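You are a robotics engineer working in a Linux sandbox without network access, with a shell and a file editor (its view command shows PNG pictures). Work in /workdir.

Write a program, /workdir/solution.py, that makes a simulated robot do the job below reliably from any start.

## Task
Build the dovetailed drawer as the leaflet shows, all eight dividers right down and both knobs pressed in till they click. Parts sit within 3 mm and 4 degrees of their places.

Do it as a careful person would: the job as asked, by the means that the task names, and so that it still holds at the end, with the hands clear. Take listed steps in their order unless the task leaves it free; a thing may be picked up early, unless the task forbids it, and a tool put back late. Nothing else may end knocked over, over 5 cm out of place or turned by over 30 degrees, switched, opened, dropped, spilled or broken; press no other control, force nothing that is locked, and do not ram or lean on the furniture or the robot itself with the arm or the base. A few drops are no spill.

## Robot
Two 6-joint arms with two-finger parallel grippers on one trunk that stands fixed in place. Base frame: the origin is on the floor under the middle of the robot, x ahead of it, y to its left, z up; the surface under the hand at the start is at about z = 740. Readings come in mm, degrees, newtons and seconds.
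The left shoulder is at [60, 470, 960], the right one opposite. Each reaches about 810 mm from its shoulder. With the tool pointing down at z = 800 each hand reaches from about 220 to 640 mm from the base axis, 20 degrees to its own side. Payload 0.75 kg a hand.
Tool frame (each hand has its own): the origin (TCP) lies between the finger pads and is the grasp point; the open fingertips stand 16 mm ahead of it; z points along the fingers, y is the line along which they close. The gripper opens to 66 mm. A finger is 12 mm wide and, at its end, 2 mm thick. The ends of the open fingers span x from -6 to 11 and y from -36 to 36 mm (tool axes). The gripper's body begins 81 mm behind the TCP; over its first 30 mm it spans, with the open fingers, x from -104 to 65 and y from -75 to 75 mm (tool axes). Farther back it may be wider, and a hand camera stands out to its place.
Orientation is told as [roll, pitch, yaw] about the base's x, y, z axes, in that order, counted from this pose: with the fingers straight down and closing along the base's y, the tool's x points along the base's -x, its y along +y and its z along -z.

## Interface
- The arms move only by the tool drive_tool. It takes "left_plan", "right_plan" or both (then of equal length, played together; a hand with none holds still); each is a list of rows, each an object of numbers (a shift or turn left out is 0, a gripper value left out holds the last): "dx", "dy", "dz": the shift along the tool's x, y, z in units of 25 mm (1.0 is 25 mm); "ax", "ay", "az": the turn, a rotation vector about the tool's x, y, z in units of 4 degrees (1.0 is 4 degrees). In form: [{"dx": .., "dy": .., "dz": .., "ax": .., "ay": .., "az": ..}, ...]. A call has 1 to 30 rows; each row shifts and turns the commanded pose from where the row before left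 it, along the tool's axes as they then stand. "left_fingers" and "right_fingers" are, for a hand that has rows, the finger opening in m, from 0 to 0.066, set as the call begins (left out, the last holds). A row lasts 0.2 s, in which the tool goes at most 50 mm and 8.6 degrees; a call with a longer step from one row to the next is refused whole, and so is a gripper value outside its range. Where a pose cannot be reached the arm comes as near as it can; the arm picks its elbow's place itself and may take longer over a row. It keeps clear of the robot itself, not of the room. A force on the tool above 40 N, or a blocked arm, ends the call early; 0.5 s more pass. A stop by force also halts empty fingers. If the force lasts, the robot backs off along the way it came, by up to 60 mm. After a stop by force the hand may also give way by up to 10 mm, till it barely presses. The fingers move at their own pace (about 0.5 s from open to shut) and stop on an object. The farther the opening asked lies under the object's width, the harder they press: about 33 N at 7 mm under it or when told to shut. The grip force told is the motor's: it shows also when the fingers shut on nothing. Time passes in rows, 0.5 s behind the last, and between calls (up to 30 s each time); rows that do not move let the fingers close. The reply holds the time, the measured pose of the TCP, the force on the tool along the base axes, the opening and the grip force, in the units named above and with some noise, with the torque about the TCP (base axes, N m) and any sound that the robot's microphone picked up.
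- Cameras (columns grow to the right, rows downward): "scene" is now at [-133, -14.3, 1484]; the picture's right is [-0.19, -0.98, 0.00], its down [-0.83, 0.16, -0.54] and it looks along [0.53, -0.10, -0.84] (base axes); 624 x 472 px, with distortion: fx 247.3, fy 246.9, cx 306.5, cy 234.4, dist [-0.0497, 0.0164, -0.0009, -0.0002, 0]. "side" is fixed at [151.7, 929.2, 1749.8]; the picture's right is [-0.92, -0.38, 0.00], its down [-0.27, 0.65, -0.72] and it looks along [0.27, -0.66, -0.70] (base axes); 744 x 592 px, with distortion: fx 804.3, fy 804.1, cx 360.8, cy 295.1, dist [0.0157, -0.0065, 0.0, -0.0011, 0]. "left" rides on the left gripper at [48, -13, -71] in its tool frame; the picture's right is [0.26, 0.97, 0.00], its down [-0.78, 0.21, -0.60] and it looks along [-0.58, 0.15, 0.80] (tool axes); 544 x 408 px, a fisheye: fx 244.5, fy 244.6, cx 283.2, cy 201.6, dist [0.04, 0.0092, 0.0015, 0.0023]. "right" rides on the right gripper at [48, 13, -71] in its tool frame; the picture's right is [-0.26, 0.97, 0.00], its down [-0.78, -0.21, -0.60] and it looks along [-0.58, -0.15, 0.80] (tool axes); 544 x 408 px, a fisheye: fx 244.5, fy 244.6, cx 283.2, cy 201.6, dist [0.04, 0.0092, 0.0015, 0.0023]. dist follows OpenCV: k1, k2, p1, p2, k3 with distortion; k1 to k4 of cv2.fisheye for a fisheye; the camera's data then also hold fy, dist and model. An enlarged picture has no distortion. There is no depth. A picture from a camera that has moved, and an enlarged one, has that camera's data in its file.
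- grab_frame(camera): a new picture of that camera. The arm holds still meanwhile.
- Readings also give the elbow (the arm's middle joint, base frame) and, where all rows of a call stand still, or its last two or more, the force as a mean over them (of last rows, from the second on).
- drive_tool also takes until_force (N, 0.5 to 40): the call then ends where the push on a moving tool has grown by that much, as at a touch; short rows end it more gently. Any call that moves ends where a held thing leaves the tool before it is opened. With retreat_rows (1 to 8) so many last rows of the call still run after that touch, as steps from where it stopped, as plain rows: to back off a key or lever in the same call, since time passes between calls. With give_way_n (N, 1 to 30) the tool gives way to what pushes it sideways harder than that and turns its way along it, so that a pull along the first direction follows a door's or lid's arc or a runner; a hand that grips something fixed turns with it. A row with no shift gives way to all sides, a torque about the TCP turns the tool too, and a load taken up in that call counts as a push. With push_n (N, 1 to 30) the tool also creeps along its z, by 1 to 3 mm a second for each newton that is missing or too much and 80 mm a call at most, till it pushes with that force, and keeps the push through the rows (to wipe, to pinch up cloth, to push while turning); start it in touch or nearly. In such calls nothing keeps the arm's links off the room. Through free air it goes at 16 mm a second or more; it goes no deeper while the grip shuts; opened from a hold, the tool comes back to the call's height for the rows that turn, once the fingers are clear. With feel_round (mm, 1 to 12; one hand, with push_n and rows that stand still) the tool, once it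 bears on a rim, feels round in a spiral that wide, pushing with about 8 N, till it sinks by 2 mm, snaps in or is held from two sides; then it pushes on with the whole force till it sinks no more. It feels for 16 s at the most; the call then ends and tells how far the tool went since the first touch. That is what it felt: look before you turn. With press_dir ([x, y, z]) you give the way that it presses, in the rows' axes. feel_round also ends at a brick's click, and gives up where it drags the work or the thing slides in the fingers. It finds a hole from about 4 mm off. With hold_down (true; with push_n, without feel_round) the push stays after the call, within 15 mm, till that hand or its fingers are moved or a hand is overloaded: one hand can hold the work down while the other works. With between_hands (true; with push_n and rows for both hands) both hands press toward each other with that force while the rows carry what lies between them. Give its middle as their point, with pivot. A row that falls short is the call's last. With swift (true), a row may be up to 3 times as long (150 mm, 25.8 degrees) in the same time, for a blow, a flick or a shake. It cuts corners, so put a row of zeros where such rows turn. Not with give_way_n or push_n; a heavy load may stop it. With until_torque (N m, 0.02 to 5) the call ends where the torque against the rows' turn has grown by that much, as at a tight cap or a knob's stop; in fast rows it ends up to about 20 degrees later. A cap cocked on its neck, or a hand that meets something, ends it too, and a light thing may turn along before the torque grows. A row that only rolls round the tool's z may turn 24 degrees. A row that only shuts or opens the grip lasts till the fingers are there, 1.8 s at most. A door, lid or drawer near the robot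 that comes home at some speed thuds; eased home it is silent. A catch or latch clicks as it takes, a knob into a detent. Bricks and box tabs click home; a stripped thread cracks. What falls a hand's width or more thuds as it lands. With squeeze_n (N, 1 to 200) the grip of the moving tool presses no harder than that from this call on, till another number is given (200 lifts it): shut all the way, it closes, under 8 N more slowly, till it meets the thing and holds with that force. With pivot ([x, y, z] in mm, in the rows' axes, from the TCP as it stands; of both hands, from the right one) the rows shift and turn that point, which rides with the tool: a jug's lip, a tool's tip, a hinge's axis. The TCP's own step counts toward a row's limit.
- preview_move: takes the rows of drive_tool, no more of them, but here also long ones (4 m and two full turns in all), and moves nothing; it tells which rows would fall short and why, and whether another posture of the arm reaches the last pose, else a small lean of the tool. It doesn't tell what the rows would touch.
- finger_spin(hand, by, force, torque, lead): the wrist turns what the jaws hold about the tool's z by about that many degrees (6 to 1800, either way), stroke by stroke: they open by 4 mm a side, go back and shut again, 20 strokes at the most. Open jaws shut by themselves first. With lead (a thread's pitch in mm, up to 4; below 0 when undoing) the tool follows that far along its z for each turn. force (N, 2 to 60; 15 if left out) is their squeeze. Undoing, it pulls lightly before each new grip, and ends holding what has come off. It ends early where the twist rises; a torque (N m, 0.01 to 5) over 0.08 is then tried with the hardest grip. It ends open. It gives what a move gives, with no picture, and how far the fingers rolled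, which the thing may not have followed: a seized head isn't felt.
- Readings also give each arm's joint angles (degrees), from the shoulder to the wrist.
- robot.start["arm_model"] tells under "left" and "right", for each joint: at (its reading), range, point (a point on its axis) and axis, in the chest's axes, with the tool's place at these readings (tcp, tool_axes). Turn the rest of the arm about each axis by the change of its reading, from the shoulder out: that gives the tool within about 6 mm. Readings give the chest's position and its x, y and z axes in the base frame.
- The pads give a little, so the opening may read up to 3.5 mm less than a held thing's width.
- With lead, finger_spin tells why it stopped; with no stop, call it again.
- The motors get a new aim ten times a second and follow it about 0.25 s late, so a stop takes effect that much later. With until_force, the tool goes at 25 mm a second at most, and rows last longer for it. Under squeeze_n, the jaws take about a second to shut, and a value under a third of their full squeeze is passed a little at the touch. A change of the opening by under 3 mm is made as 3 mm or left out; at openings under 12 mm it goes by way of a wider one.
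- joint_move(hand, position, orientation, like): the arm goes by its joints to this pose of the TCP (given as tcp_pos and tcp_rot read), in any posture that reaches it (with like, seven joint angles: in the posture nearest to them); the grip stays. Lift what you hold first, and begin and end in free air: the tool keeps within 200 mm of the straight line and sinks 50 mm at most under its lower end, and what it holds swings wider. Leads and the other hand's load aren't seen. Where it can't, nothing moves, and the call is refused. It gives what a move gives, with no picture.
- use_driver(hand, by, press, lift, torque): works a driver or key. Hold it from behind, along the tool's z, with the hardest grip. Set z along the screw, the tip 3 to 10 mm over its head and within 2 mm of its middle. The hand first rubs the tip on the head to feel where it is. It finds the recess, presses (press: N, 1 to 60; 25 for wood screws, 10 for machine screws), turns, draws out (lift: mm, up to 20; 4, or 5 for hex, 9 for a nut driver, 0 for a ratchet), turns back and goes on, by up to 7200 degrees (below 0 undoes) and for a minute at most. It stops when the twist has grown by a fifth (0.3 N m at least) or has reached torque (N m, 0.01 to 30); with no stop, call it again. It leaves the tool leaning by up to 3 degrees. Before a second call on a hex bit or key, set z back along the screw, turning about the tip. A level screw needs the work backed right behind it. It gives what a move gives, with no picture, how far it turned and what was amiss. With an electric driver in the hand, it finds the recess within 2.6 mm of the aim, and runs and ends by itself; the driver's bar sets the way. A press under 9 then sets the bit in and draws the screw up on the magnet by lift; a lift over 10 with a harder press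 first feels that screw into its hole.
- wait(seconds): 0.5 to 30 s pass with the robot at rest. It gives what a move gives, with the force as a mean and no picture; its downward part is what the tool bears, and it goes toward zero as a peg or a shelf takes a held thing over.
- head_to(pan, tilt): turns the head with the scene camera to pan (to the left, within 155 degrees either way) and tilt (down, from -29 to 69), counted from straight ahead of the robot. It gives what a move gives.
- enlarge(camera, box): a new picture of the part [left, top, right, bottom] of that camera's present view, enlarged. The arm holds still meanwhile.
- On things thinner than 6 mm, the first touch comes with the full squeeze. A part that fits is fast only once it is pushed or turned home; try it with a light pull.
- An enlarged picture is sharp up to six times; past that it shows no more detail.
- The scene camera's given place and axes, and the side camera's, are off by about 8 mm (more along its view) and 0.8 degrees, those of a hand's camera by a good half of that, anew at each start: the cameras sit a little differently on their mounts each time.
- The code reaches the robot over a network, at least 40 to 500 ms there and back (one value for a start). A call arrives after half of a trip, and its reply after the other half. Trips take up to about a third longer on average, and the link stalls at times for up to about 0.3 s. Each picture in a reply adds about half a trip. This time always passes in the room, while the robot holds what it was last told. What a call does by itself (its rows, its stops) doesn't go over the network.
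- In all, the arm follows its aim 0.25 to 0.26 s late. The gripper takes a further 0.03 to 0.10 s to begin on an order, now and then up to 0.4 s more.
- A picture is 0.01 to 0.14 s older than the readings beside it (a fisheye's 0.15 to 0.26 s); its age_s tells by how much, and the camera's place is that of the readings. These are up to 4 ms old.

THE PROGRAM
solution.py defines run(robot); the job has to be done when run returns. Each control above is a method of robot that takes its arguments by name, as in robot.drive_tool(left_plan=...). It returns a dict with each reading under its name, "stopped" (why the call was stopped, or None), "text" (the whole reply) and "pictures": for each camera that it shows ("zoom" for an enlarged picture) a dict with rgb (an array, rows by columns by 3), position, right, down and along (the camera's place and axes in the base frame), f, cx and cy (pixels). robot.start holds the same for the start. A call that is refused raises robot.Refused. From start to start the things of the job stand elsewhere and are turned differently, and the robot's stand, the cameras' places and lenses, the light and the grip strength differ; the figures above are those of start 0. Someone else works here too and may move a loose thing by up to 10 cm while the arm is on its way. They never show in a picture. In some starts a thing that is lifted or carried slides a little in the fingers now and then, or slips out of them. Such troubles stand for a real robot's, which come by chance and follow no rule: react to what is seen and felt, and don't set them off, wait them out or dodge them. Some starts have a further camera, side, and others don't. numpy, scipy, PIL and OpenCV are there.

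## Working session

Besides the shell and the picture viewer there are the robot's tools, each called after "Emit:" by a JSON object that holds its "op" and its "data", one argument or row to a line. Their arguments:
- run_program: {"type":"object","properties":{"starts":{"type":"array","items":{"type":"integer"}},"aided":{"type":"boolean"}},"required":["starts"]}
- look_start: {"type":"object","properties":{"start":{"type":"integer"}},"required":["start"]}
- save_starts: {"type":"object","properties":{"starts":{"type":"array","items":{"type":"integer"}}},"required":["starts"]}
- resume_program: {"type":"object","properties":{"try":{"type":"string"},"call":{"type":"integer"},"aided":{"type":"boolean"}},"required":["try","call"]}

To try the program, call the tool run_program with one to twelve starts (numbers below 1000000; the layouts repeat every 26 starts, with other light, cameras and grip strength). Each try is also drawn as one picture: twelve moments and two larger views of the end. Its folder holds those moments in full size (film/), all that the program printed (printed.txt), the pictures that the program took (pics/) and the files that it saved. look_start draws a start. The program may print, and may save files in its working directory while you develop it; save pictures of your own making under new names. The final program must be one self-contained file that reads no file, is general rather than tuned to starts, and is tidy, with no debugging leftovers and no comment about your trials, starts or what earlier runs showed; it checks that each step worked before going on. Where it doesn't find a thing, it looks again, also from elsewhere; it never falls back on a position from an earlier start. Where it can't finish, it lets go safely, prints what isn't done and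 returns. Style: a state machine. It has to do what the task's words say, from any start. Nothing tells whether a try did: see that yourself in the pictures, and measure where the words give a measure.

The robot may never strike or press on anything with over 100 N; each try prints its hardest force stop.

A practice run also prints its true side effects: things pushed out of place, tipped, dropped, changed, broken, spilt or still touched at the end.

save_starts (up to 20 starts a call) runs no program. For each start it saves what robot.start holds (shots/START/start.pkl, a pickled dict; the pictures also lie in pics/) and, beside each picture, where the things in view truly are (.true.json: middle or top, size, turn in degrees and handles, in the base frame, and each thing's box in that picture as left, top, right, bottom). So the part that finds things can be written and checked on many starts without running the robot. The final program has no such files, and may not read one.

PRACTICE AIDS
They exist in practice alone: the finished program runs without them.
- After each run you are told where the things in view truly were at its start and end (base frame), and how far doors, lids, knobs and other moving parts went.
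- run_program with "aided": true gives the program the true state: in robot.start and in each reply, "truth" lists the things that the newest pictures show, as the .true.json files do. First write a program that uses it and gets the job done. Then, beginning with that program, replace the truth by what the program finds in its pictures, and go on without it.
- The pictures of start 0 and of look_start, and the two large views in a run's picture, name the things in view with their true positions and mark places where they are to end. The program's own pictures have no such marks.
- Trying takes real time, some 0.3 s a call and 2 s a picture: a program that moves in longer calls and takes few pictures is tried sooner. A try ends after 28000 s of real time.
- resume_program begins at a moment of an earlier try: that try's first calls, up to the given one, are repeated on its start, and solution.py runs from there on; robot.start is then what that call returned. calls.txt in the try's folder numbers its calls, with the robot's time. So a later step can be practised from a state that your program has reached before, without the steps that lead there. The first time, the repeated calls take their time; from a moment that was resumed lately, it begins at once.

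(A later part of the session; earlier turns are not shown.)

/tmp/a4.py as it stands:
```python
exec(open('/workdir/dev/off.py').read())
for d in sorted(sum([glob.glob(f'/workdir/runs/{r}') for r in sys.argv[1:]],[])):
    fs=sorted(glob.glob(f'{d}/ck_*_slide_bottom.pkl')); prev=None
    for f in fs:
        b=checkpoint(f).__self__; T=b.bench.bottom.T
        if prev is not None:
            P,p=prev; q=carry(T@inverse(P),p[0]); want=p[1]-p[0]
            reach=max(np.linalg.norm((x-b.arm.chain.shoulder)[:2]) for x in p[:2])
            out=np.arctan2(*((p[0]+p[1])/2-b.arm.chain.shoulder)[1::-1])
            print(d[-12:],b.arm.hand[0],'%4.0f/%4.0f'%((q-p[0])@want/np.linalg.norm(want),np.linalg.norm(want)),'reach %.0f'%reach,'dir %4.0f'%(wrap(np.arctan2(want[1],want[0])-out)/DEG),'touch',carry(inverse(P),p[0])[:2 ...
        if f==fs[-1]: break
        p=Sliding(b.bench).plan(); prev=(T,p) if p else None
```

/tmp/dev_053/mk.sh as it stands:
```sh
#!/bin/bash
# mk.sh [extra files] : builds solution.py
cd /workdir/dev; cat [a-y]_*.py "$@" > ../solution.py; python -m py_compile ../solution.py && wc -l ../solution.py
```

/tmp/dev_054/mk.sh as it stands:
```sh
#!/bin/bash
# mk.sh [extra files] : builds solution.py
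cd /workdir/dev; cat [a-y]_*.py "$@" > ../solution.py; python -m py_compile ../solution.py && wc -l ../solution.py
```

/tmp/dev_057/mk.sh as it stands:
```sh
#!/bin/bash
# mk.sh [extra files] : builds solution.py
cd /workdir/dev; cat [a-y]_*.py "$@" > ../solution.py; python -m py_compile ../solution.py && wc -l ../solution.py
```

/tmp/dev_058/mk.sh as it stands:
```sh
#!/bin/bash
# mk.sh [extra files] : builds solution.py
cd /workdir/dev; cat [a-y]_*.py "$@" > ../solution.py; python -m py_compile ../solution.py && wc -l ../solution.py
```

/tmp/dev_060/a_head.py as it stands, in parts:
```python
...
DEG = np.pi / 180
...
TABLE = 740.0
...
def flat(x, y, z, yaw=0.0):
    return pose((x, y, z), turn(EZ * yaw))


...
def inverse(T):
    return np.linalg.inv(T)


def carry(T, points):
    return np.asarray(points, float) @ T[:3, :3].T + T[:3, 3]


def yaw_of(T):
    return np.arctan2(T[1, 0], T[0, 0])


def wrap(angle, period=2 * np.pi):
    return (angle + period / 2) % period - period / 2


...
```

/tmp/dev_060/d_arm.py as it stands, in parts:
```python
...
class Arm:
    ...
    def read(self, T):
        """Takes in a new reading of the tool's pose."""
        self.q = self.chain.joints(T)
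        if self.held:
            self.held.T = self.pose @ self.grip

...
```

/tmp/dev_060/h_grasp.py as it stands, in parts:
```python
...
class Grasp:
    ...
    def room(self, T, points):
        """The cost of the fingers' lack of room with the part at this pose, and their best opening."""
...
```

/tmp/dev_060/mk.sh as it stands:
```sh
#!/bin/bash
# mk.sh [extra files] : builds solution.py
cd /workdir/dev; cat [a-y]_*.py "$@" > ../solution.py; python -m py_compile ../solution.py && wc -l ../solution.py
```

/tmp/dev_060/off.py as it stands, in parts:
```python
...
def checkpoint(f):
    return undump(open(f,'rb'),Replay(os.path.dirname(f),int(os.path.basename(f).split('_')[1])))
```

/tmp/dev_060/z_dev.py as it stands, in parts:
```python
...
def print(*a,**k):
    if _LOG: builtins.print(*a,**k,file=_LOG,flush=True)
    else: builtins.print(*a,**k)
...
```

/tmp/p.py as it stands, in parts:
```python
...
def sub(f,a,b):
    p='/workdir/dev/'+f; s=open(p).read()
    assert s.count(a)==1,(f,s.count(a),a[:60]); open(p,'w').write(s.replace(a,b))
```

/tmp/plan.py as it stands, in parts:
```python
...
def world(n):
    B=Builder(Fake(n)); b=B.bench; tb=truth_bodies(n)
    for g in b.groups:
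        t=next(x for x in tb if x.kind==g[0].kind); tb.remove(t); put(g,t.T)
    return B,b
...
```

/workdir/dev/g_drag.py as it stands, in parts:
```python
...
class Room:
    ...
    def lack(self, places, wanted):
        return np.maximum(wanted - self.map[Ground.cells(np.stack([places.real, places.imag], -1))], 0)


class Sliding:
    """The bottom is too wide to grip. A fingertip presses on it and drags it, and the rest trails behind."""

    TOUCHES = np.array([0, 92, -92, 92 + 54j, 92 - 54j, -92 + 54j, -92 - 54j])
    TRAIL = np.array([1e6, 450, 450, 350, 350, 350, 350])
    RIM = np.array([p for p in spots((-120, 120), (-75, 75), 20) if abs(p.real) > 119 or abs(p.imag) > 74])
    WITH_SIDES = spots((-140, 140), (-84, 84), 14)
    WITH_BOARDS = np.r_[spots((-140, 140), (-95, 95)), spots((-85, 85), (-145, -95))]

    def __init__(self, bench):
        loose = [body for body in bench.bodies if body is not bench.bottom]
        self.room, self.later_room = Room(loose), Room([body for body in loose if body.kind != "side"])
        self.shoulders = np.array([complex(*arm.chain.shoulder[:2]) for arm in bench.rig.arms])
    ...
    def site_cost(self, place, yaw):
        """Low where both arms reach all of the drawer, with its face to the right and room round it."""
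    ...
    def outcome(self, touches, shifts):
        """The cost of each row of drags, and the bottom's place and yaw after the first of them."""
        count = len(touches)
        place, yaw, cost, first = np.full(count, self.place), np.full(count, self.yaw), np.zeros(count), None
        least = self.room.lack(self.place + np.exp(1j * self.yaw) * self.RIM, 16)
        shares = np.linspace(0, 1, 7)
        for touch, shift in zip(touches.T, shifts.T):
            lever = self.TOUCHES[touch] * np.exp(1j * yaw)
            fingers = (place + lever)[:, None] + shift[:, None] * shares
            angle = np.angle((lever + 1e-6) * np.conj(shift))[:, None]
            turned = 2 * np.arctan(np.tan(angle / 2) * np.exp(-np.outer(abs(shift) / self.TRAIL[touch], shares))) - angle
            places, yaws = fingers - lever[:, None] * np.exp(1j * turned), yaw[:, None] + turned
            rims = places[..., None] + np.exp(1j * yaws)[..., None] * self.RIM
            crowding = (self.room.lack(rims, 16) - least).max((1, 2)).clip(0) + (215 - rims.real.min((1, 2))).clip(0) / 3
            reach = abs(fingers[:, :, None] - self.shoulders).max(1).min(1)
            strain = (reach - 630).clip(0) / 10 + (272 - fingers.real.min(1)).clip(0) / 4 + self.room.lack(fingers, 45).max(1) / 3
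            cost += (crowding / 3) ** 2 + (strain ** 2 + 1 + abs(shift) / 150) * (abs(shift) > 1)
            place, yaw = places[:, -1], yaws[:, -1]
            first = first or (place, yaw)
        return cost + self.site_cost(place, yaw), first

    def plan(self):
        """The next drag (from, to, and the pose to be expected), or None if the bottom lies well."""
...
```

Emit:
{"op": "run_program", "data": {
  "starts": [164,182,161,159,154,177]
}}

```text
start 164: the program ran to its end; ended at 108 s after 49 calls; force stops 0; side effects: none; picture: runs/068_start164/film.png
truly, at the start (base frame, mm): oak drawer bottom middle [523.0, -77.0, 745.0], turned 132.0 degrees; dovetailed side middle [509.0, 109.0, 768.0], turned -89.0 degrees; dovetailed side middle [576.0, -258.0, 768.0], turned 90.0 degrees; ash back board middle [596.0, 302.0, 768.0], turned 7.0 degrees; walnut face board middle [563.0, -541.0, 768.0], turned 176.0 degrees; long divider middle [464.0, 225.0, 767.0], turned -2.0 degrees; long divider middle [462.0, 190.0, 767.0], turned -2.0 degrees; long divider middle [461.0, 155.0, 767.0], turned -2.0 degrees; short divider middle [465.0, -323.0, 767.0], turned -1.0 degrees; short divider middle [465.0, -358.0, 767.0], turned -1.0 degrees; short divider middle [464.0, -393.0, 767.0], turned -1.0 degrees; short divider middle [463.0, -428.0, 767.0], turned -1.0 degrees; short divider middle [463.0, -463.0, 767.0], turned -1.0 degrees; turned knob middle [599.0, -391.0, 760.0], turned -95.0 degrees; turned knob middle [593.0, -451.0, 760.0], turned -95.0 degrees; narrow grooved holder middle [462.0, 190.0, 749.0], turned -92.0 degrees
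truly, at the end (base frame, mm): oak drawer bottom middle [387.0, -19.0, 745.0], turned 174.0 degrees; dovetailed side middle [509.0, 109.0, 768.0], turned -89.0 degrees; dovetailed side middle [576.0, -258.0, 768.0], turned 90.0 degrees; ash back board middle [596.0, 302.0, 768.0], turned 7.0 degrees; walnut face board middle [563.0, -541.0, 768.0], turned 176.0 degrees; long divider middle [464.0, 225.0, 767.0], turned -2.0 degrees; long divider middle [462.0, 190.0, 767.0], turned -2.0 degrees; long divider middle [461.0, 155.0, 767.0], turned -2.0 degrees; short divider middle [465.0, -323.0, 767.0], turned -1.0 degrees; short divider middle [465.0, -358.0, 767.0], turned -1.0 degrees; short divider middle [464.0, -393.0, 767.0], turned -1.0 degrees; short divider middle [463.0, -428.0, 767.0], turned -1.0 degrees; short divider middle [463.0, -463.0, 767.0], turned -1.0 degrees; turned knob middle [599.0, -391.0, 760.0], turned -95.0 degrees; turned knob middle [593.0, -451.0, 760.0], turned -95.0 degrees; narrow grooved holder middle [462.0, 190.0, 749.0], turned -92.0 degrees
END real 113 left 14 []

start 182: the program ran to its end; ended at 87 s after 37 calls; force stops 0; side effects: none; picture: runs/068_start182/film.png
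truly, at the start (base frame, mm): oak drawer bottom middle [594.0, -27.0, 745.0], turned -17.0 degrees; dovetailed side middle [572.0, 128.0, 768.0], turned -108.0 degrees; dovetailed side middle [576.0, -176.0, 768.0], turned 85.0 degrees; ash back board middle [518.0, 373.0, 768.0], turned -25.0 degrees; walnut face board middle [606.0, -478.0, 768.0], turned -169.0 degrees; long divider middle [526.0, 263.0, 767.0], turned 0.0 degrees; long divider middle [526.0, 228.0, 767.0], turned 0.0 degrees; long divider middle [525.0, 193.0, 767.0], turned 0.0 degrees; short divider middle [563.0, -266.0, 767.0], turned -2.0 degrees; short divider middle [562.0, -301.0, 767.0], turned -2.0 degrees; short divider middle [561.0, -336.0, 767.0], turned -2.0 degrees; short divider middle [560.0, -371.0, 767.0], turned -2.0 degrees; short divider middle [559.0, -406.0, 767.0], turned -2.0 degrees; turned knob middle [714.0, -283.0, 760.0], turned -72.0 degrees; turned knob middle [732.0, -340.0, 760.0], turned -72.0 degrees; narrow grooved holder middle [526.0, 228.0, 749.0], turned -90.0 degrees
truly, at the end (base frame, mm): oak drawer bottom middle [393.0, 11.0, 745.0], turned -2.0 degrees; dovetailed side middle [572.0, 128.0, 768.0], turned -108.0 degrees; dovetailed side middle [576.0, -176.0, 768.0], turned 85.0 degrees; ash back board middle [518.0, 373.0, 768.0], turned -25.0 degrees; walnut face board middle [606.0, -478.0, 768.0], turned -169.0 degrees; long divider middle [526.0, 263.0, 767.0], turned 0.0 degrees; long divider middle [526.0, 228.0, 767.0], turned 0.0 degrees; long divider middle [525.0, 193.0, 767.0], turned 0.0 degrees; short divider middle [563.0, -266.0, 767.0], turned -2.0 degrees; short divider middle [562.0, -301.0, 767.0], turned -2.0 degrees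; short divider middle [561.0, -336.0, 767.0], turned -2.0 degrees; short divider middle [560.0, -371.0, 767.0], turned -2.0 degrees; short divider middle [559.0, -406.0, 767.0], turned -2.0 degrees; turned knob middle [714.0, -283.0, 760.0], turned -72.0 degrees; turned knob middle [732.0, -340.0, 760.0], turned -72.0 degrees; narrow grooved holder middle [526.0, 228.0, 749.0], turned -90.0 degrees
END real 90 left 14 []

start 161: the program ran to its end; ended at 135 s after 60 calls; force stops 0; side effects: none; picture: runs/068_start161/film.png
truly, at the start (base frame, mm): oak drawer bottom middle [477.0, -13.0, 745.0], turned 100.0 degrees; dovetailed side middle [471.0, 149.0, 768.0], turned -93.0 degrees; dovetailed side middle [563.0, -174.0, 768.0], turned 85.0 degrees; ash back board middle [601.0, 362.0, 768.0], turned 6.0 degrees; walnut face board middle [537.0, -479.0, 768.0], turned -177.0 degrees; long divider middle [487.0, 296.0, 767.0], turned 4.0 degrees; long divider middle [489.0, 262.0, 767.0], turned 4.0 degrees; long divider middle [491.0, 227.0, 767.0], turned 4.0 degrees; short divider middle [367.0, -265.0, 767.0], turned 8.0 degrees; short divider middle [372.0, -299.0, 767.0], turned 8.0 degrees; short divider middle [376.0, -334.0, 767.0], turned 8.0 degrees; short divider middle [381.0, -369.0, 767.0], turned 8.0 degrees; short divider middle [386.0, -403.0, 767.0], turned 8.0 degrees; turned knob middle [520.0, -246.0, 760.0], turned -84.0 degrees; turned knob middle [526.0, -306.0, 760.0], turned -84.0 degrees; wide grooved holder middle [376.0, -334.0, 749.0], turned -82.0 degrees
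truly, at the end (base frame, mm): oak drawer bottom middle [390.0, 21.0, 745.0], turned 178.0 degrees; dovetailed side middle [471.0, 149.0, 768.0], turned -93.0 degrees; dovetailed side middle [563.0, -174.0, 768.0], turned 85.0 degrees; ash back board middle [601.0, 362.0, 768.0], turned 6.0 degrees; walnut face board middle [537.0, -479.0, 768.0], turned -177.0 degrees; long divider middle [487.0, 296.0, 767.0], turned 4.0 degrees; long divider middle [489.0, 262.0, 767.0], turned 4.0 degrees; long divider middle [491.0, 227.0, 767.0], turned 4.0 degrees; short divider middle [367.0, -265.0, 767.0], turned 8.0 degrees; short divider middle [372.0, -299.0, 767.0], turned 8.0 degrees; short divider middle [376.0, -334.0, 767.0], turned 8.0 degrees; short divider middle [381.0, -369.0, 767.0], turned 8.0 degrees; short divider middle [386.0, -403.0, 767.0], turned 8.0 degrees; turned knob middle [520.0, -246.0, 760.0], turned -84.0 degrees; turned knob middle [526.0, -306.0, 760.0], turned -84.0 degrees; knob cradle middle [523.0, -276.0, 746.0], turned -84.0 degrees
END real 142 left 14 []

start 159: the program ran to its end; ended at 123 s after 69 calls; force stops 0; side effects: none; picture: runs/068_start159/film.png
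truly, at the start (base frame, mm): oak drawer bottom middle [451.0, 14.0, 745.0], turned 51.0 degrees; dovetailed side middle [591.0, 219.0, 768.0], turned -86.0 degrees; dovetailed side middle [472.0, -167.0, 768.0], turned 93.0 degrees; ash back board middle [581.0, 496.0, 768.0], turned 127.0 degrees; walnut face board middle [500.0, -448.0, 768.0], turned -174.0 degrees; long divider middle [585.0, 339.0, 767.0], turned 2.0 degrees; long divider middle [586.0, 304.0, 767.0], turned 2.0 degrees; long divider middle [588.0, 269.0, 767.0], turned 2.0 degrees; short divider middle [447.0, -229.0, 767.0], turned 2.0 degrees; short divider middle [448.0, -264.0, 767.0], turned 2.0 degrees; short divider middle [449.0, -299.0, 767.0], turned 2.0 degrees; short divider middle [450.0, -334.0, 767.0], turned 2.0 degrees; short divider middle [451.0, -369.0, 767.0], turned 2.0 degrees; turned knob middle [581.0, -279.0, 760.0], turned -91.0 degrees; turned knob middle [580.0, -339.0, 760.0], turned -91.0 degrees; wide grooved holder middle [449.0, -299.0, 749.0], turned -88.0 degrees
truly, at the end (base frame, mm): oak drawer bottom middle [394.0, 1.0, 745.0], turned 3.0 degrees; dovetailed side middle [591.0, 219.0, 768.0], turned -86.0 degrees; dovetailed side middle [472.0, -167.0, 768.0], turned 93.0 degrees; ash back board middle [581.0, 496.0, 768.0], turned 127.0 degrees; walnut face board middle [500.0, -448.0, 768.0], turned -174.0 degrees; long divider middle [585.0, 339.0, 767.0], turned 2.0 degrees; long divider middle [586.0, 304.0, 767.0], turned 2.0 degrees; long divider middle [588.0, 269.0, 767.0], turned 2.0 degrees; short divider middle [447.0, -229.0, 767.0], turned 2.0 degrees; short divider middle [448.0, -264.0, 767.0], turned 2.0 degrees; short divider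 middle [449.0, -299.0, 767.0], turned 2.0 degrees; short divider middle [450.0, -334.0, 767.0], turned 2.0 degrees; short divider middle [451.0, -369.0, 767.0], turned 2.0 degrees; turned knob middle [581.0, -279.0, 760.0], turned -91.0 degrees; turned knob middle [580.0, -339.0, 760.0], turned -91.0 degrees; narrow grooved holder middle [586.0, 304.0, 749.0], turned -88.0 degrees
END real 143 left 14 []

start 154: the program ran to its end; ended at 109 s after 67 calls; force stops 0; side effects: none; picture: runs/068_start154/film.png
truly, at the start (base frame, mm): oak drawer bottom middle [520.0, 141.0, 745.0], turned 42.0 degrees; dovetailed side middle [512.0, 313.0, 768.0], turned -88.0 degrees; dovetailed side middle [413.0, -54.0, 768.0], turned 81.0 degrees; ash back board middle [531.0, 576.0, 768.0], turned 178.0 degrees; walnut face board middle [645.0, -313.0, 768.0], turned 170.0 degrees; long divider middle [571.0, 455.0, 767.0], turned -20.0 degrees; long divider middle [558.0, 422.0, 767.0], turned -20.0 degrees; long divider middle [546.0, 389.0, 767.0], turned -20.0 degrees; short divider middle [414.0, -127.0, 767.0], turned -3.0 degrees; short divider middle [413.0, -162.0, 767.0], turned -3.0 degrees; short divider middle [411.0, -197.0, 767.0], turned -3.0 degrees; short divider middle [410.0, -232.0, 767.0], turned -3.0 degrees; short divider middle [408.0, -267.0, 767.0], turned -3.0 degrees; turned knob middle [642.0, -48.0, 760.0], turned -94.0 degrees; turned knob middle [638.0, -108.0, 760.0], turned -94.0 degrees; wide grooved holder middle [411.0, -197.0, 749.0], turned -93.0 degrees
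truly, at the end (base frame, mm): oak drawer bottom middle [388.0, 71.0, 745.0], turned 2.0 degrees; dovetailed side middle [512.0, 313.0, 768.0], turned -88.0 degrees; dovetailed side middle [413.0, -54.0, 768.0], turned 81.0 degrees; ash back board middle [531.0, 576.0, 768.0], turned 178.0 degrees; walnut face board middle [645.0, -313.0, 768.0], turned 170.0 degrees; long divider middle [571.0, 455.0, 767.0], turned -20.0 degrees; long divider middle [558.0, 422.0, 767.0], turned -20.0 degrees; long divider middle [546.0, 389.0, 767.0], turned -20.0 degrees; short divider middle [414.0, -127.0, 767.0], turned -3.0 degrees; short divider middle [413.0, -162.0, 767.0], turned -3.0 degrees; short divider middle [411.0, -197.0, 767.0], turned -3.0 degrees; short divider middle [410.0, -232.0, 767.0], turned -3.0 degrees; short divider middle [408.0, -267.0, 767.0], turned -3.0 degrees; turned knob middle [642.0, -48.0, 760.0], turned -94.0 degrees; turned knob middle [638.0, -108.0, 760.0], turned -94.0 degrees; knob cradle middle [640.0, -78.0, 746.0], turned -94.0 degrees
END real 124 left 14 []

start 177: the program ran to its end; ended at 92 s after 47 calls; force stops 0; side effects: none; picture: runs/068_start177/film.png
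truly, at the start (base frame, mm): oak drawer bottom middle [600.0, 69.0, 745.0], turned -59.0 degrees; dovetailed side middle [569.0, 248.0, 768.0], turned -93.0 degrees; dovetailed side middle [575.0, -112.0, 768.0], turned 89.0 degrees; ash back board middle [468.0, 484.0, 768.0], turned -9.0 degrees; walnut face board middle [458.0, -342.0, 768.0], turned 180.0 degrees; long divider middle [590.0, 377.0, 767.0], turned -3.0 degrees; long divider middle [588.0, 342.0, 767.0], turned -3.0 degrees; long divider middle [586.0, 307.0, 767.0], turned -3.0 degrees; short divider middle [516.0, -154.0, 767.0], turned -1.0 degrees; short divider middle [515.0, -189.0, 767.0], turned -1.0 degrees; short divider middle [515.0, -224.0, 767.0], turned -1.0 degrees; short divider middle [514.0, -259.0, 767.0], turned -1.0 degrees; short divider middle [514.0, -294.0, 767.0], turned -1.0 degrees; turned knob middle [728.0, -217.0, 760.0], turned -90.0 degrees; turned knob middle [728.0, -277.0, 760.0], turned -90.0 degrees; narrow grooved holder middle [588.0, 342.0, 749.0], turned -93.0 degrees
truly, at the end (base frame, mm): oak drawer bottom middle [391.0, 24.0, 745.0], turned -4.0 degrees; dovetailed side middle [569.0, 248.0, 768.0], turned -93.0 degrees; dovetailed side middle [573.0, -123.0, 768.0], turned 96.0 degrees; ash back board middle [468.0, 484.0, 768.0], turned -9.0 degrees; walnut face board middle [458.0, -342.0, 768.0], turned 180.0 degrees; long divider middle [590.0, 377.0, 767.0], turned -3.0 degrees; long divider middle [588.0, 342.0, 767.0], turned -3.0 degrees; long divider middle [586.0, 307.0, 767.0], turned -3.0 degrees; short divider middle [515.0, -155.0, 767.0], turned -1.0 degrees; short divider middle [515.0, -190.0, 767.0], turned -1.0 degrees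; short divider middle [514.0, -225.0, 767.0], turned -1.0 degrees; short divider middle [514.0, -260.0, 767.0], turned -1.0 degrees; short divider middle [514.0, -295.0, 767.0], turned -1.0 degrees; turned knob middle [728.0, -217.0, 760.0], turned -90.0 degrees; turned knob middle [728.0, -277.0, 760.0], turned -90.0 degrees; wide grooved holder middle [514.0, -225.0, 749.0], turned -91.0 degrees
END real 107 left 14 []
```

```bash
cd /workdir; python /tmp/a4.py '068_*'
```

```text
068_start154 l  146/ 155 reach 605 dir -119 touch [-92.00 -54.00] turn -13.6/-20.0
068_start154 l   47/  57 reach 433 dir  132 touch [-92.00  54.00] turn -6.1/-9.2
068_start154 l   82/ 100 reach 617 dir  -64 touch [ 92.00 -54.00] turn -11.7/-16.4
068_start154 l   17/  26 reach 527 dir  170 touch [-92.00 -54.00] turn -2.4/-4.0
068_start154 l   26/  34 reach 617 dir  -61 touch [ 92.00 -54.00] turn -5.4/-5.5
068_start159 r   62/  71 reach 582 dir   49 touch [-92.00  54.00] turn -7.9/-11.7
068_start159 l   -2/   0 reach 510 dir -152 touch [-92.00  54.00] turn 0.3/-0.1
068_start159 l  103/ 119 reach 626 dir   -3 touch [ 92.00  54.00] turn -16.7/-18.7
068_start159 r  136/ 145 reach 539 dir  103 touch [-92.00 -54.00] turn -15.3/-22.2
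068_start159 l   55/  63 reach 589 dir  -34 touch [ 92.00  54.00] turn -8.4/-9.3
068_start161 l  172/ 184 reach 596 dir -123 touch [ 92.00 -54.00] turn 23.1/28.6
068_start161 r  181/ 210 reach 626 dir  -21 touch [-92.00  54.00] turn 30.4/33.9
068_start161 l  115/ 130 reach 537 dir  -88 touch [92.00 -0.00] turn 9.3/13.2
068_start161 r   96/ 102 reach 607 dir   25 touch [-92.00  54.00] turn 15.6/15.6
068_start164 l  170/ 206 reach 627 dir -115 touch [-92.00  54.00] turn 17.1/31.9
068_start164 r  130/ 158 reach 612 dir   23 touch [ 92.00 -54.00] turn 21.5/23.8
068_start164 l   39/  45 reach 504 dir -108 touch [-92.00  54.00] turn 3.3/5.7
068_start177 l  291/ 307 reach 615 dir -124 touch [ 92.00 -54.00] turn 28.8/47.8
068_start177 l  103/ 110 reach 630 dir  117 touch [-92.00 -54.00] turn 17.6/16.1
068_start177 l   61/  69 reach 460 dir  -67 touch [ 92.00 -54.00] turn 7.7/11.3
068_start182 l  197/ 227 reach 624 dir -137 touch [-92.00  54.00] turn 13.8/18.7
068_start182 l   23/  28 reach 485 dir -122 touch [-92.00  54.00] turn 1.0/2.4
```

```bash
cd /workdir; cat /tmp/plan.py | head -50; cat dev/off.py | head -76; ls runs | grep -c . ; ls -d runs/05[78]_* runs/060_* | wc -l
```

```text
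exec(open('/workdir/dev/off.py').read())
class Fake:
    def __init__(s,n): s.start=start(n)
def world(n):
    B=Builder(Fake(n)); b=B.bench; tb=truth_bodies(n)
    for g in b.groups:
        t=next(x for x in tb if x.kind==g[0].kind); tb.remove(t); put(g,t.T)
    return B,b
def slide(b):
    k=0
    while k<12:
        s=Sliding(b); d=s.plan()
        if d is None: break
        b.bottom.T=d[2]; k+=1
    b.bottom.T=flat(*b.bottom.T[:3,3],wrap(yaw_of(b.bottom.T),np.pi)); return k,s.cost
class Go(Exception): pass
def travel(*a,**k): raise Go()
def tag(B,g):
    if g.part.kind not in DIVIDERS: return ''
    end=g.lead*g.part.solid.high[0]; S=B.seat@g.flip
    return "i"*int((S[:3,3]-g.arm.chain.shoulder)@S[:3,0]*end<0)+"u"*int(g.hold[0,0]*end<0)+"c"*int(g.cramped)
if __name__=='__main__':
  for n in eval(sys.argv[1]):
    t=time.time(); B,b=world(n); k,c=slide(b); B.sited=True; out='%2d drags %d cost %4.1f site %3.0f %4.0f %3.0f |'%(n,k,c,*b.bottom.T[:2,3],yaw_of(b.bottom.T)/DEG)
    Arm.withdraw=lambda s:None; Arm.travel=travel
    def sd(place):
        p=B.arm.held; B.arm.held=None; p.T=place; b.add_stray(p)
    B.set_down=sd
    while B.jobs:
        B.choose(); j=B.job; g=j.grasp; B.arm=g.arm; p=j.part; out+=' %2.0f'%g.cost+'d'*(g.drop>0)+tag(B,g)
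        b.take_out(p); g.arm.held=p; g.arm.grip=inverse(g.hold)
        try:
            B.bring()(); out+='(stop %.0f %.0f %.0f)'%(*p.T[:2,3],yaw_of(p.T)/DEG); continue
        except Go: pass
        p.T=B.seat; g.arm.held=None; B.join(); B.done.append(B.jobs.pop(0))
        if len(B.done)<3: put(b.built,pose(-EX*6)@b.bottom.T)
    print(out,'%.0fs'%(time.time()-t),flush=True)
import pickle,json,glob,time,sys,os
for _f in sorted(glob.glob('/workdir/dev/[a-y]_*.py')): exec(compile(open(_f).read(),_f,'exec'))
np.set_printoptions(precision=2,suppress=True,linewidth=200,floatmode='fixed',sign=' ')
def load(path):
    p=pickle.load(open(path+'.pkl','rb')) if os.path.exists(path+'.pkl') else json.load(open(path+'.json'))
    p['rgb']=cv2.imread(path+'.png')[:,:,::-1].copy(); return p
def start(n): return pickle.load(open(f'/workdir/shots/{n%26}/start.pkl','rb'))
def truth_things(n):
    th={}
    for f in glob.glob(f'/workdir/shots/{n%26}/pics/*.true.json'):
        for t in json.load(open(f))['things']: th[(t['name'],tuple(t['centre']))]=t
    return list(th.values())
def truth_bodies(n):
    out=[];L=[];S=[];K=[]
    for t in truth_things(n):
        x,y,_=t['centre'];a=t['yaw']*DEG;nm=t['name']
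        if 'bottom' in nm: out.append(Body('bottom',flat(x,y,740,a)))
        elif 'side' in nm: out.append(Body('side',flat(x,y,740,a-np.pi/2)))
        elif 'back' in nm: out.append(Body('back',flat(x,y,740,a)))
        elif 'face' in nm: out.append(Body('face',flat(x,y,740,a)))
        elif 'long' in nm: L.append((x,y,a))
        elif 'short' in nm: S.append((x,y,a))
        elif 'knob' in nm: K.append((x,y,a))
    for G,h,k,n_ in((L,'long_holder','long',3),(S,'short_holder','short',5)):
        G=np.array(G); c=G.mean(0); d=G[np.argmax(G[:,1])]-G[np.argmin(G[:,1])]; a=np.arctan2(-d[0],d[1])
        H=flat(c[0],c[1],740,a); out.append(Body(h,H))
        out+=[Body(k,H@pose((0,(i-(n_-1)/2)*35,8))) for i in range(n_)]
    c=np.mean(K,0); H=flat(c[0],c[1],740,c[2]+np.pi/2); out.append(Body('tray',H))
    out+=[Body('knob',H@pose((7.8,s*30,20))) for s in(-1,1)]
    return out
def draw(view,fit=None,bodies=None,scale=1,crop=None):
    im=np.clip(view.rgb,0,255).astype(np.uint8)[:,:,::-1].copy()
    if scale!=1: im=cv2.resize(im,None,fx=scale,fy=scale,interpolation=cv2.INTER_CUBIC)
    if fit is not None: es=[e for e in fit.edges if e.view is view]
    else:
        es=[e for e in(Edges(view,b,bodies,4) for b in bodies) if len(e)]
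        for e in es: e.search(4)
    for e in es:
        uv=(view.pixels(e.points())+.5)*scale-.5
        for (u,v),s in zip(uv,e.support()):
            cv2.circle(im,(int(u*16),int(v*16)),14,(0,255,0) if s>.5 else (255,255,0) if s>.2 else (0,0,255),-1,cv2.LINE_AA,4)
    return im
def montage(ims,cols,w=None,out='/workdir/pics/m.png'):
    if w: ims=[cv2.resize(i,None,fx=w/i.shape[1],fy=w/i.shape[1],interpolation=cv2.INTER_AREA) for i in ims]
    w=max(i.shape[1] for i in ims); rows=[]
    for k in range(0,len(ims),cols):
        r=ims[k:k+cols]; h=max(i.shape[0] for i in r)
        r=[cv2.copyMakeBorder(i,0,h-i.shape[0],0,w-i.shape[1],0) for i in r]+[np.zeros((h,w,3),np.uint8)]*(cols-len(r)); rows.append(np.hstack(r))
    cv2.imwrite(out,np.vstack(rows))
def plot(series,size=(460,330),title=''):
    im=np.full((size[1],size[0],3),255,np.uint8); P=np.vstack([np.c_[x,y] for x,y,*_ in series]); lo,hi=P.min(0),P.max(0); hi=hi+1e-9
    f=lambda x,y:np.c_[40+(np.array(x)-lo[0])/(hi[0]-lo[0])*(size[0]-50),size[1]-25-(np.array(y)-lo[1])/(hi[1]-lo[1])*(size[1]-45)].astype(np.int32)
    for (x,y,*o),c in zip(series,[(200,0,0),(0,0,220),(0,150,0),(0,140,200),(150,0,150),(90,90,90)]*5):
        p=f(x,y)
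        if not o: cv2.polylines(im,[p],False,c,1,cv2.LINE_AA)
        for q in p: cv2.circle(im,tuple(map(int,q)),2,c,-1)
    for t,at in((title,(60,14)),('%.2f'%lo[0],(35,size[1]-6)),('%.2f'%hi[0],(size[0]-50,size[1]-6)),('%.2f'%lo[1],(0,size[1]-25)),('%.2f'%hi[1],(0,25))): cv2.putText(im,t,at,0,.42,(0,0,0),1)
    return im
_draw=draw
exec(open('/workdir/dev/z_dev.py').read().split('CUR={}')[0]); draw=_draw
np.set_printoptions(precision=2,suppress=True,linewidth=200,floatmode='fixed',sign=' ')
def pic_files(d):
    calls=[int(l.split()[0]) for l in open(d+'/calls.txt') if 'grab_frame' in l or 'enlarge' in l]
    fs=sorted(glob.glob(d+'/pics/*.png'),key=lambda f:int(os.path.basename(f).split('_')[0]))
    return dict(zip(calls[::-1],fs[::-1]))
class Replay:
    """serves the pictures of a run from call n+1 on"""
    def __init__(s,d,n): s.d,s.n=d,n
    def pic(s):
        s.n+=1; f=pic_files(s.d)[s.n]; p=load(f[:-4]); p['position']=p.get('position'); return {'pictures':{f[:-4].split('_')[-1]:p}}
    def grab_frame(s,camera): return s.pic()
    def enlarge(s,camera,box): return s.pic()
def look_at(d,n):
    r=Replay(d,n); bench,arm,a,k=undump(open(f'{d}/lk_{n:04d}.pkl','rb'),r); return bench,arm,a,k
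def checkpoint(f):
    return undump(open(f,'rb'),Replay(os.path.dirname(f),int(os.path.basename(f).split('_')[1])))
211
36
```

```bash
cd /workdir; cat > /tmp/a5.py <<'E'
exec(open('/workdir/dev/off.py').read())
for d in sorted(glob.glob('/workdir/runs/068_*')):
    fs=sorted(glob.glob(f'{d}/ck_*_slide_bottom.pkl')); prev=None
    for f in fs:
        b=checkpoint(f).__self__; T=b.bench.bottom.T
        if prev is not None:
            P,p=prev; sh=complex(*(p[1]-p[0])[:2]); lever=complex(*(p[0]-P[:3,3])[:2]); q=carry(T@inverse(P),p[0]); got=complex(*(q-p[0])[:2])
            a=np.angle(lever*np.conj(sh)); t=wrap(yaw_of(T)-yaw_of(P),np.pi)
            if abs(sh)>20: print(d[-3:],'len %.0f lever %.0f angle %.0f'%(abs(sh),abs(lever),a/DEG),'trail %.0f'%(-abs(sh)/np.log(np.tan((a+t)/2)/np.tan(a/2))),'miss along %.0f across %.0f'%(((got-sh)/sh*abs(sh)).real,((got-sh)/sh*abs(sh)).imag))
        if f==fs[-1]: break
        p=Sliding(b.bench).plan(); prev=(T,p) if p else None
E
python /tmp/a5.py
```

```text
154 len 155 lever 107 angle 62 trail 536 miss along -9 across 7
154 len 57 lever 107 angle 100 trail 532 miss along -10 across 1
154 len 100 lever 107 angle 97 trail 493 miss along -19 across 4
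154 len 26 lever 107 angle 112 trail 563 miss along -9 across 3
154 len 34 lever 107 angle 85 trail 355 miss along -8 across 2
159 len 71 lever 107 angle 93 trail 519 miss along -10 across 0
159 len 119 lever 107 angle 114 trail 389 miss along -15 across 5
159 len 145 lever 107 angle 81 trail 518 miss along -9 across 1
159 len 63 lever 107 angle 120 trail 386 miss along -7 across 3
161 len 184 lever 107 angle -120 trail 429 miss along -12 across -4
161 len 210 lever 107 angle -109 trail 391 miss along -29 across -0
161 len 130 lever 92 angle -60 trail 654 miss along -14 across 3
161 len 102 lever 107 angle -118 trail 350 miss along -6 across -3
164 len 206 lever 107 angle -90 trail 679 miss along -36 across 2
164 len 158 lever 107 angle -124 trail 384 miss along -28 across -7
164 len 45 lever 107 angle -54 trail 616 miss along -6 across -2
177 len 307 lever 107 angle -104 trail 605 miss along -16 across 7
177 len 110 lever 107 angle -72 trail 317 miss along -7 across -3
177 len 69 lever 107 angle -100 trail 511 miss along -9 across 5
182 len 227 lever 107 angle -41 trail 515 miss along -30 across 8
182 len 28 lever 107 angle -33 trail 900 miss along -5 across -3
```

```bash
cd /workdir; cat > /tmp/sim.py <<'E'
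import sys
src=open('/tmp/plan.py').read().split("if __name__")[0]; exec(src)
g=open('/workdir/dev/g_drag.py').read()
V=dict(now=[],trail=[("[1e6, 450, 450, 350, 350, 350, 350]","[1e6, 620, 620, 470, 470, 470, 470]")])
V['berth']=V['trail']+[("self.room.lack(rims, 16) - least","self.room.lack(rims, 16 + np.outer(abs(shift), shares)[..., None] / 12) - least")]
for name in sys.argv[1:]:
    s=g
    for a,b in V[name]: assert a in s; s=s.replace(a,b)
    exec(s); out=[]; t=time.time()
    for n in range(26):
      for rep in range(2):
        r=np.random.default_rng(n*7+rep); B,b=world(n); k=0; worst=99
        while k<12:
            S=Sliding(b); d=S.plan()
            if d is None: break
            k+=1; sh=complex(*(d[1]-d[0])[:2]); lever=complex(*(d[0]-b.bottom.T[:3,3])[:2]); a=np.angle((lever+1e-6)*np.conj(sh))
            trail=np.exp(r.uniform(np.log(340),np.log(680)))*107/max(abs(lever),1e-3); got=sh*max(0,1-(6+abs(sh)*r.uniform(0,.13))/abs(sh))
            u=np.linspace(0,1,20); tn=2*np.arctan(np.tan(a/2)*np.exp(-abs(sh)*u/trail))-a
            pl=S.place+lever+got*u-lever*np.exp(1j*tn); yw=S.yaw+tn
            rim=pl[:,None]+np.exp(1j*yw)[:,None]*S.RIM
            worst=min(worst,(50-S.room.lack(rim,50)).min())
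            b.bottom.T=flat(pl[-1].real,pl[-1].imag,TABLE,yw[-1])
        out.append((k,worst,S.site_cost(np.array([S.place]),np.array([S.yaw]))[0]))
    o=np.array(out); print(name,'drags mean %.1f max %d'%(o[:,0].mean(),o[:,0].max()),'contacts',np.sort(o[:,1])[:8].round(),'site cost mean %.1f max %.1f'%(o[:,2].mean(),o[:,2].max()),'%.0fs'%(time.time()-t),flush=True)
E
(timeout 570 python /tmp/sim.py trail > /tmp/s1.txt 2>&1 &  timeout 570 python /tmp/sim.py berth > /tmp/s2.txt 2>&1; wait); cat /tmp/s1.txt /tmp/s2.txt
```

```text
trail drags mean 2.9 max 12 contacts [  8.00  10.00  10.00  12.00  15.00  15.00  16.00  16.00] site cost mean 3.2 max 104.0 152s
berth drags mean 2.6 max 6 contacts [ 10.00  14.00  16.00  19.00  21.00  21.00  22.00  22.00] site cost mean 1.1 max 5.1 146s
```

```bash
cd /workdir; exec 2>&1; python - <<'E'
exec(open('/tmp/p.py').read())
sub('g_drag.py',"[1e6, 450, 450, 350, 350, 350, 350]","[1e6, 620, 620, 470, 470, 470, 470]")
sub('g_drag.py',"""        place, yaw, cost, first = np.full(count, self.place), np.full(count, self.yaw), np.zeros(count), None
""","""        place, yaw, first = np.full(count, self.place), np.full(count, self.yaw), None
        cost = (15 - abs(shifts[:, 0])).clip(0)
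""")
sub('g_drag.py',"""            crowding = (self.room.lack(rims, 16) - least).max((1, 2)).clip(0) + (215 - rims.real.min((1, 2))).clip(0) / 3
""","""            berth = 16 + np.outer(abs(shift), shares)[..., None] / 12
            crowding = (self.room.lack(rims, berth) - least).max((1, 2)).clip(0) + (215 - rims.real.min((1, 2))).clip(0) / 3
""")
E
sed -i 's/for rep in range(2)/for rep in REPS/; s/^for name in sys.argv\[1:\]:/REPS=eval(sys.argv[2])\nfor name in sys.argv[1:2]:/' /tmp/sim.py
(timeout 570 python /tmp/sim.py now "range(0,3)" > /tmp/s1.txt 2>&1 &  timeout 570 python /tmp/sim.py now "range(3,6)" > /tmp/s2.txt 2>&1; wait); cat /tmp/s1.txt /tmp/s2.txt
```

```text
now drags mean 2.5 max 6 contacts [ 11.00  16.00  16.00  18.00  18.00  19.00  20.00  21.00] site cost mean 1.1 max 5.2 210s
now drags mean 2.5 max 6 contacts [  4.00  18.00  18.00  19.00  19.00  20.00  21.00  22.00] site cost mean 1.2 max 3.7 210s
```

```bash
cd /workdir; dev/mk.sh; python /tmp/unused.py; cp solution.py /tmp/solution_069.py; rm -rf /tmp/dev_069; cp -r dev /tmp/dev_069; awk 'length>135' solution.py | wc -l; tail -25 solution.py
```

```text
2468 ../solution.py
def run
def __len__
attr never read []
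132 []
["# A board's frame lies in the middle of its underside, with x along it and y toward its grooves.", '# The normal points away from the face that is seen (of an outline) or lit (of a crease).', "# Shift and tilt of the arm's foot, joint offsets, sag of the links, shift and turn of the tool.", '# The wrist would flip over on that way, so the joints go evenly instead.', '# Things that stand on the table by themselves, each followed by what it carries.', '# Parts that have fallen or were set down: strays lie anyhow at a known place, lost ones are yet to be found.', "# The height of the fingertips in the part's frame, and their places along it, between grooves and notches.", '# Where the part comes down, as seen from its seat.', '# The lower corner of a leaning fingertip has to stay above the rails of the tray.', '# A shallower hold leaves more room between the long dividers.', '# ---- helpers', '# ---- making ready', '# ---- fetching a part', '# ---- fitting it', '# ---- checking it, and pushing it home', '# ---- ending, and getting out of trouble']
0
        if part is job.part and self.at_seat():
            bench.take_out(part)
            self.join()
        return self.choose

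    def give_up(self):
        """Lets go of what a hand holds, at a free place or where it was taken, and takes the hands away."""
        print("Not done: " + ", ".join(job.name for job in self.jobs))
        for arm in self.rig.arms:
            if arm.held and arm.grips(arm.held):
                self.use(arm)
                if self.on_tails():
                    self.release()
                else:
                    self.lift_out()
                    self.set_down(next(self.places_to_stand(), self.job.origin))
            arm.held = None
        self.use(None)


def run(robot):
    builder = Builder(robot)
    state = builder.begin
    while state:
        state = builder.step(state)
```

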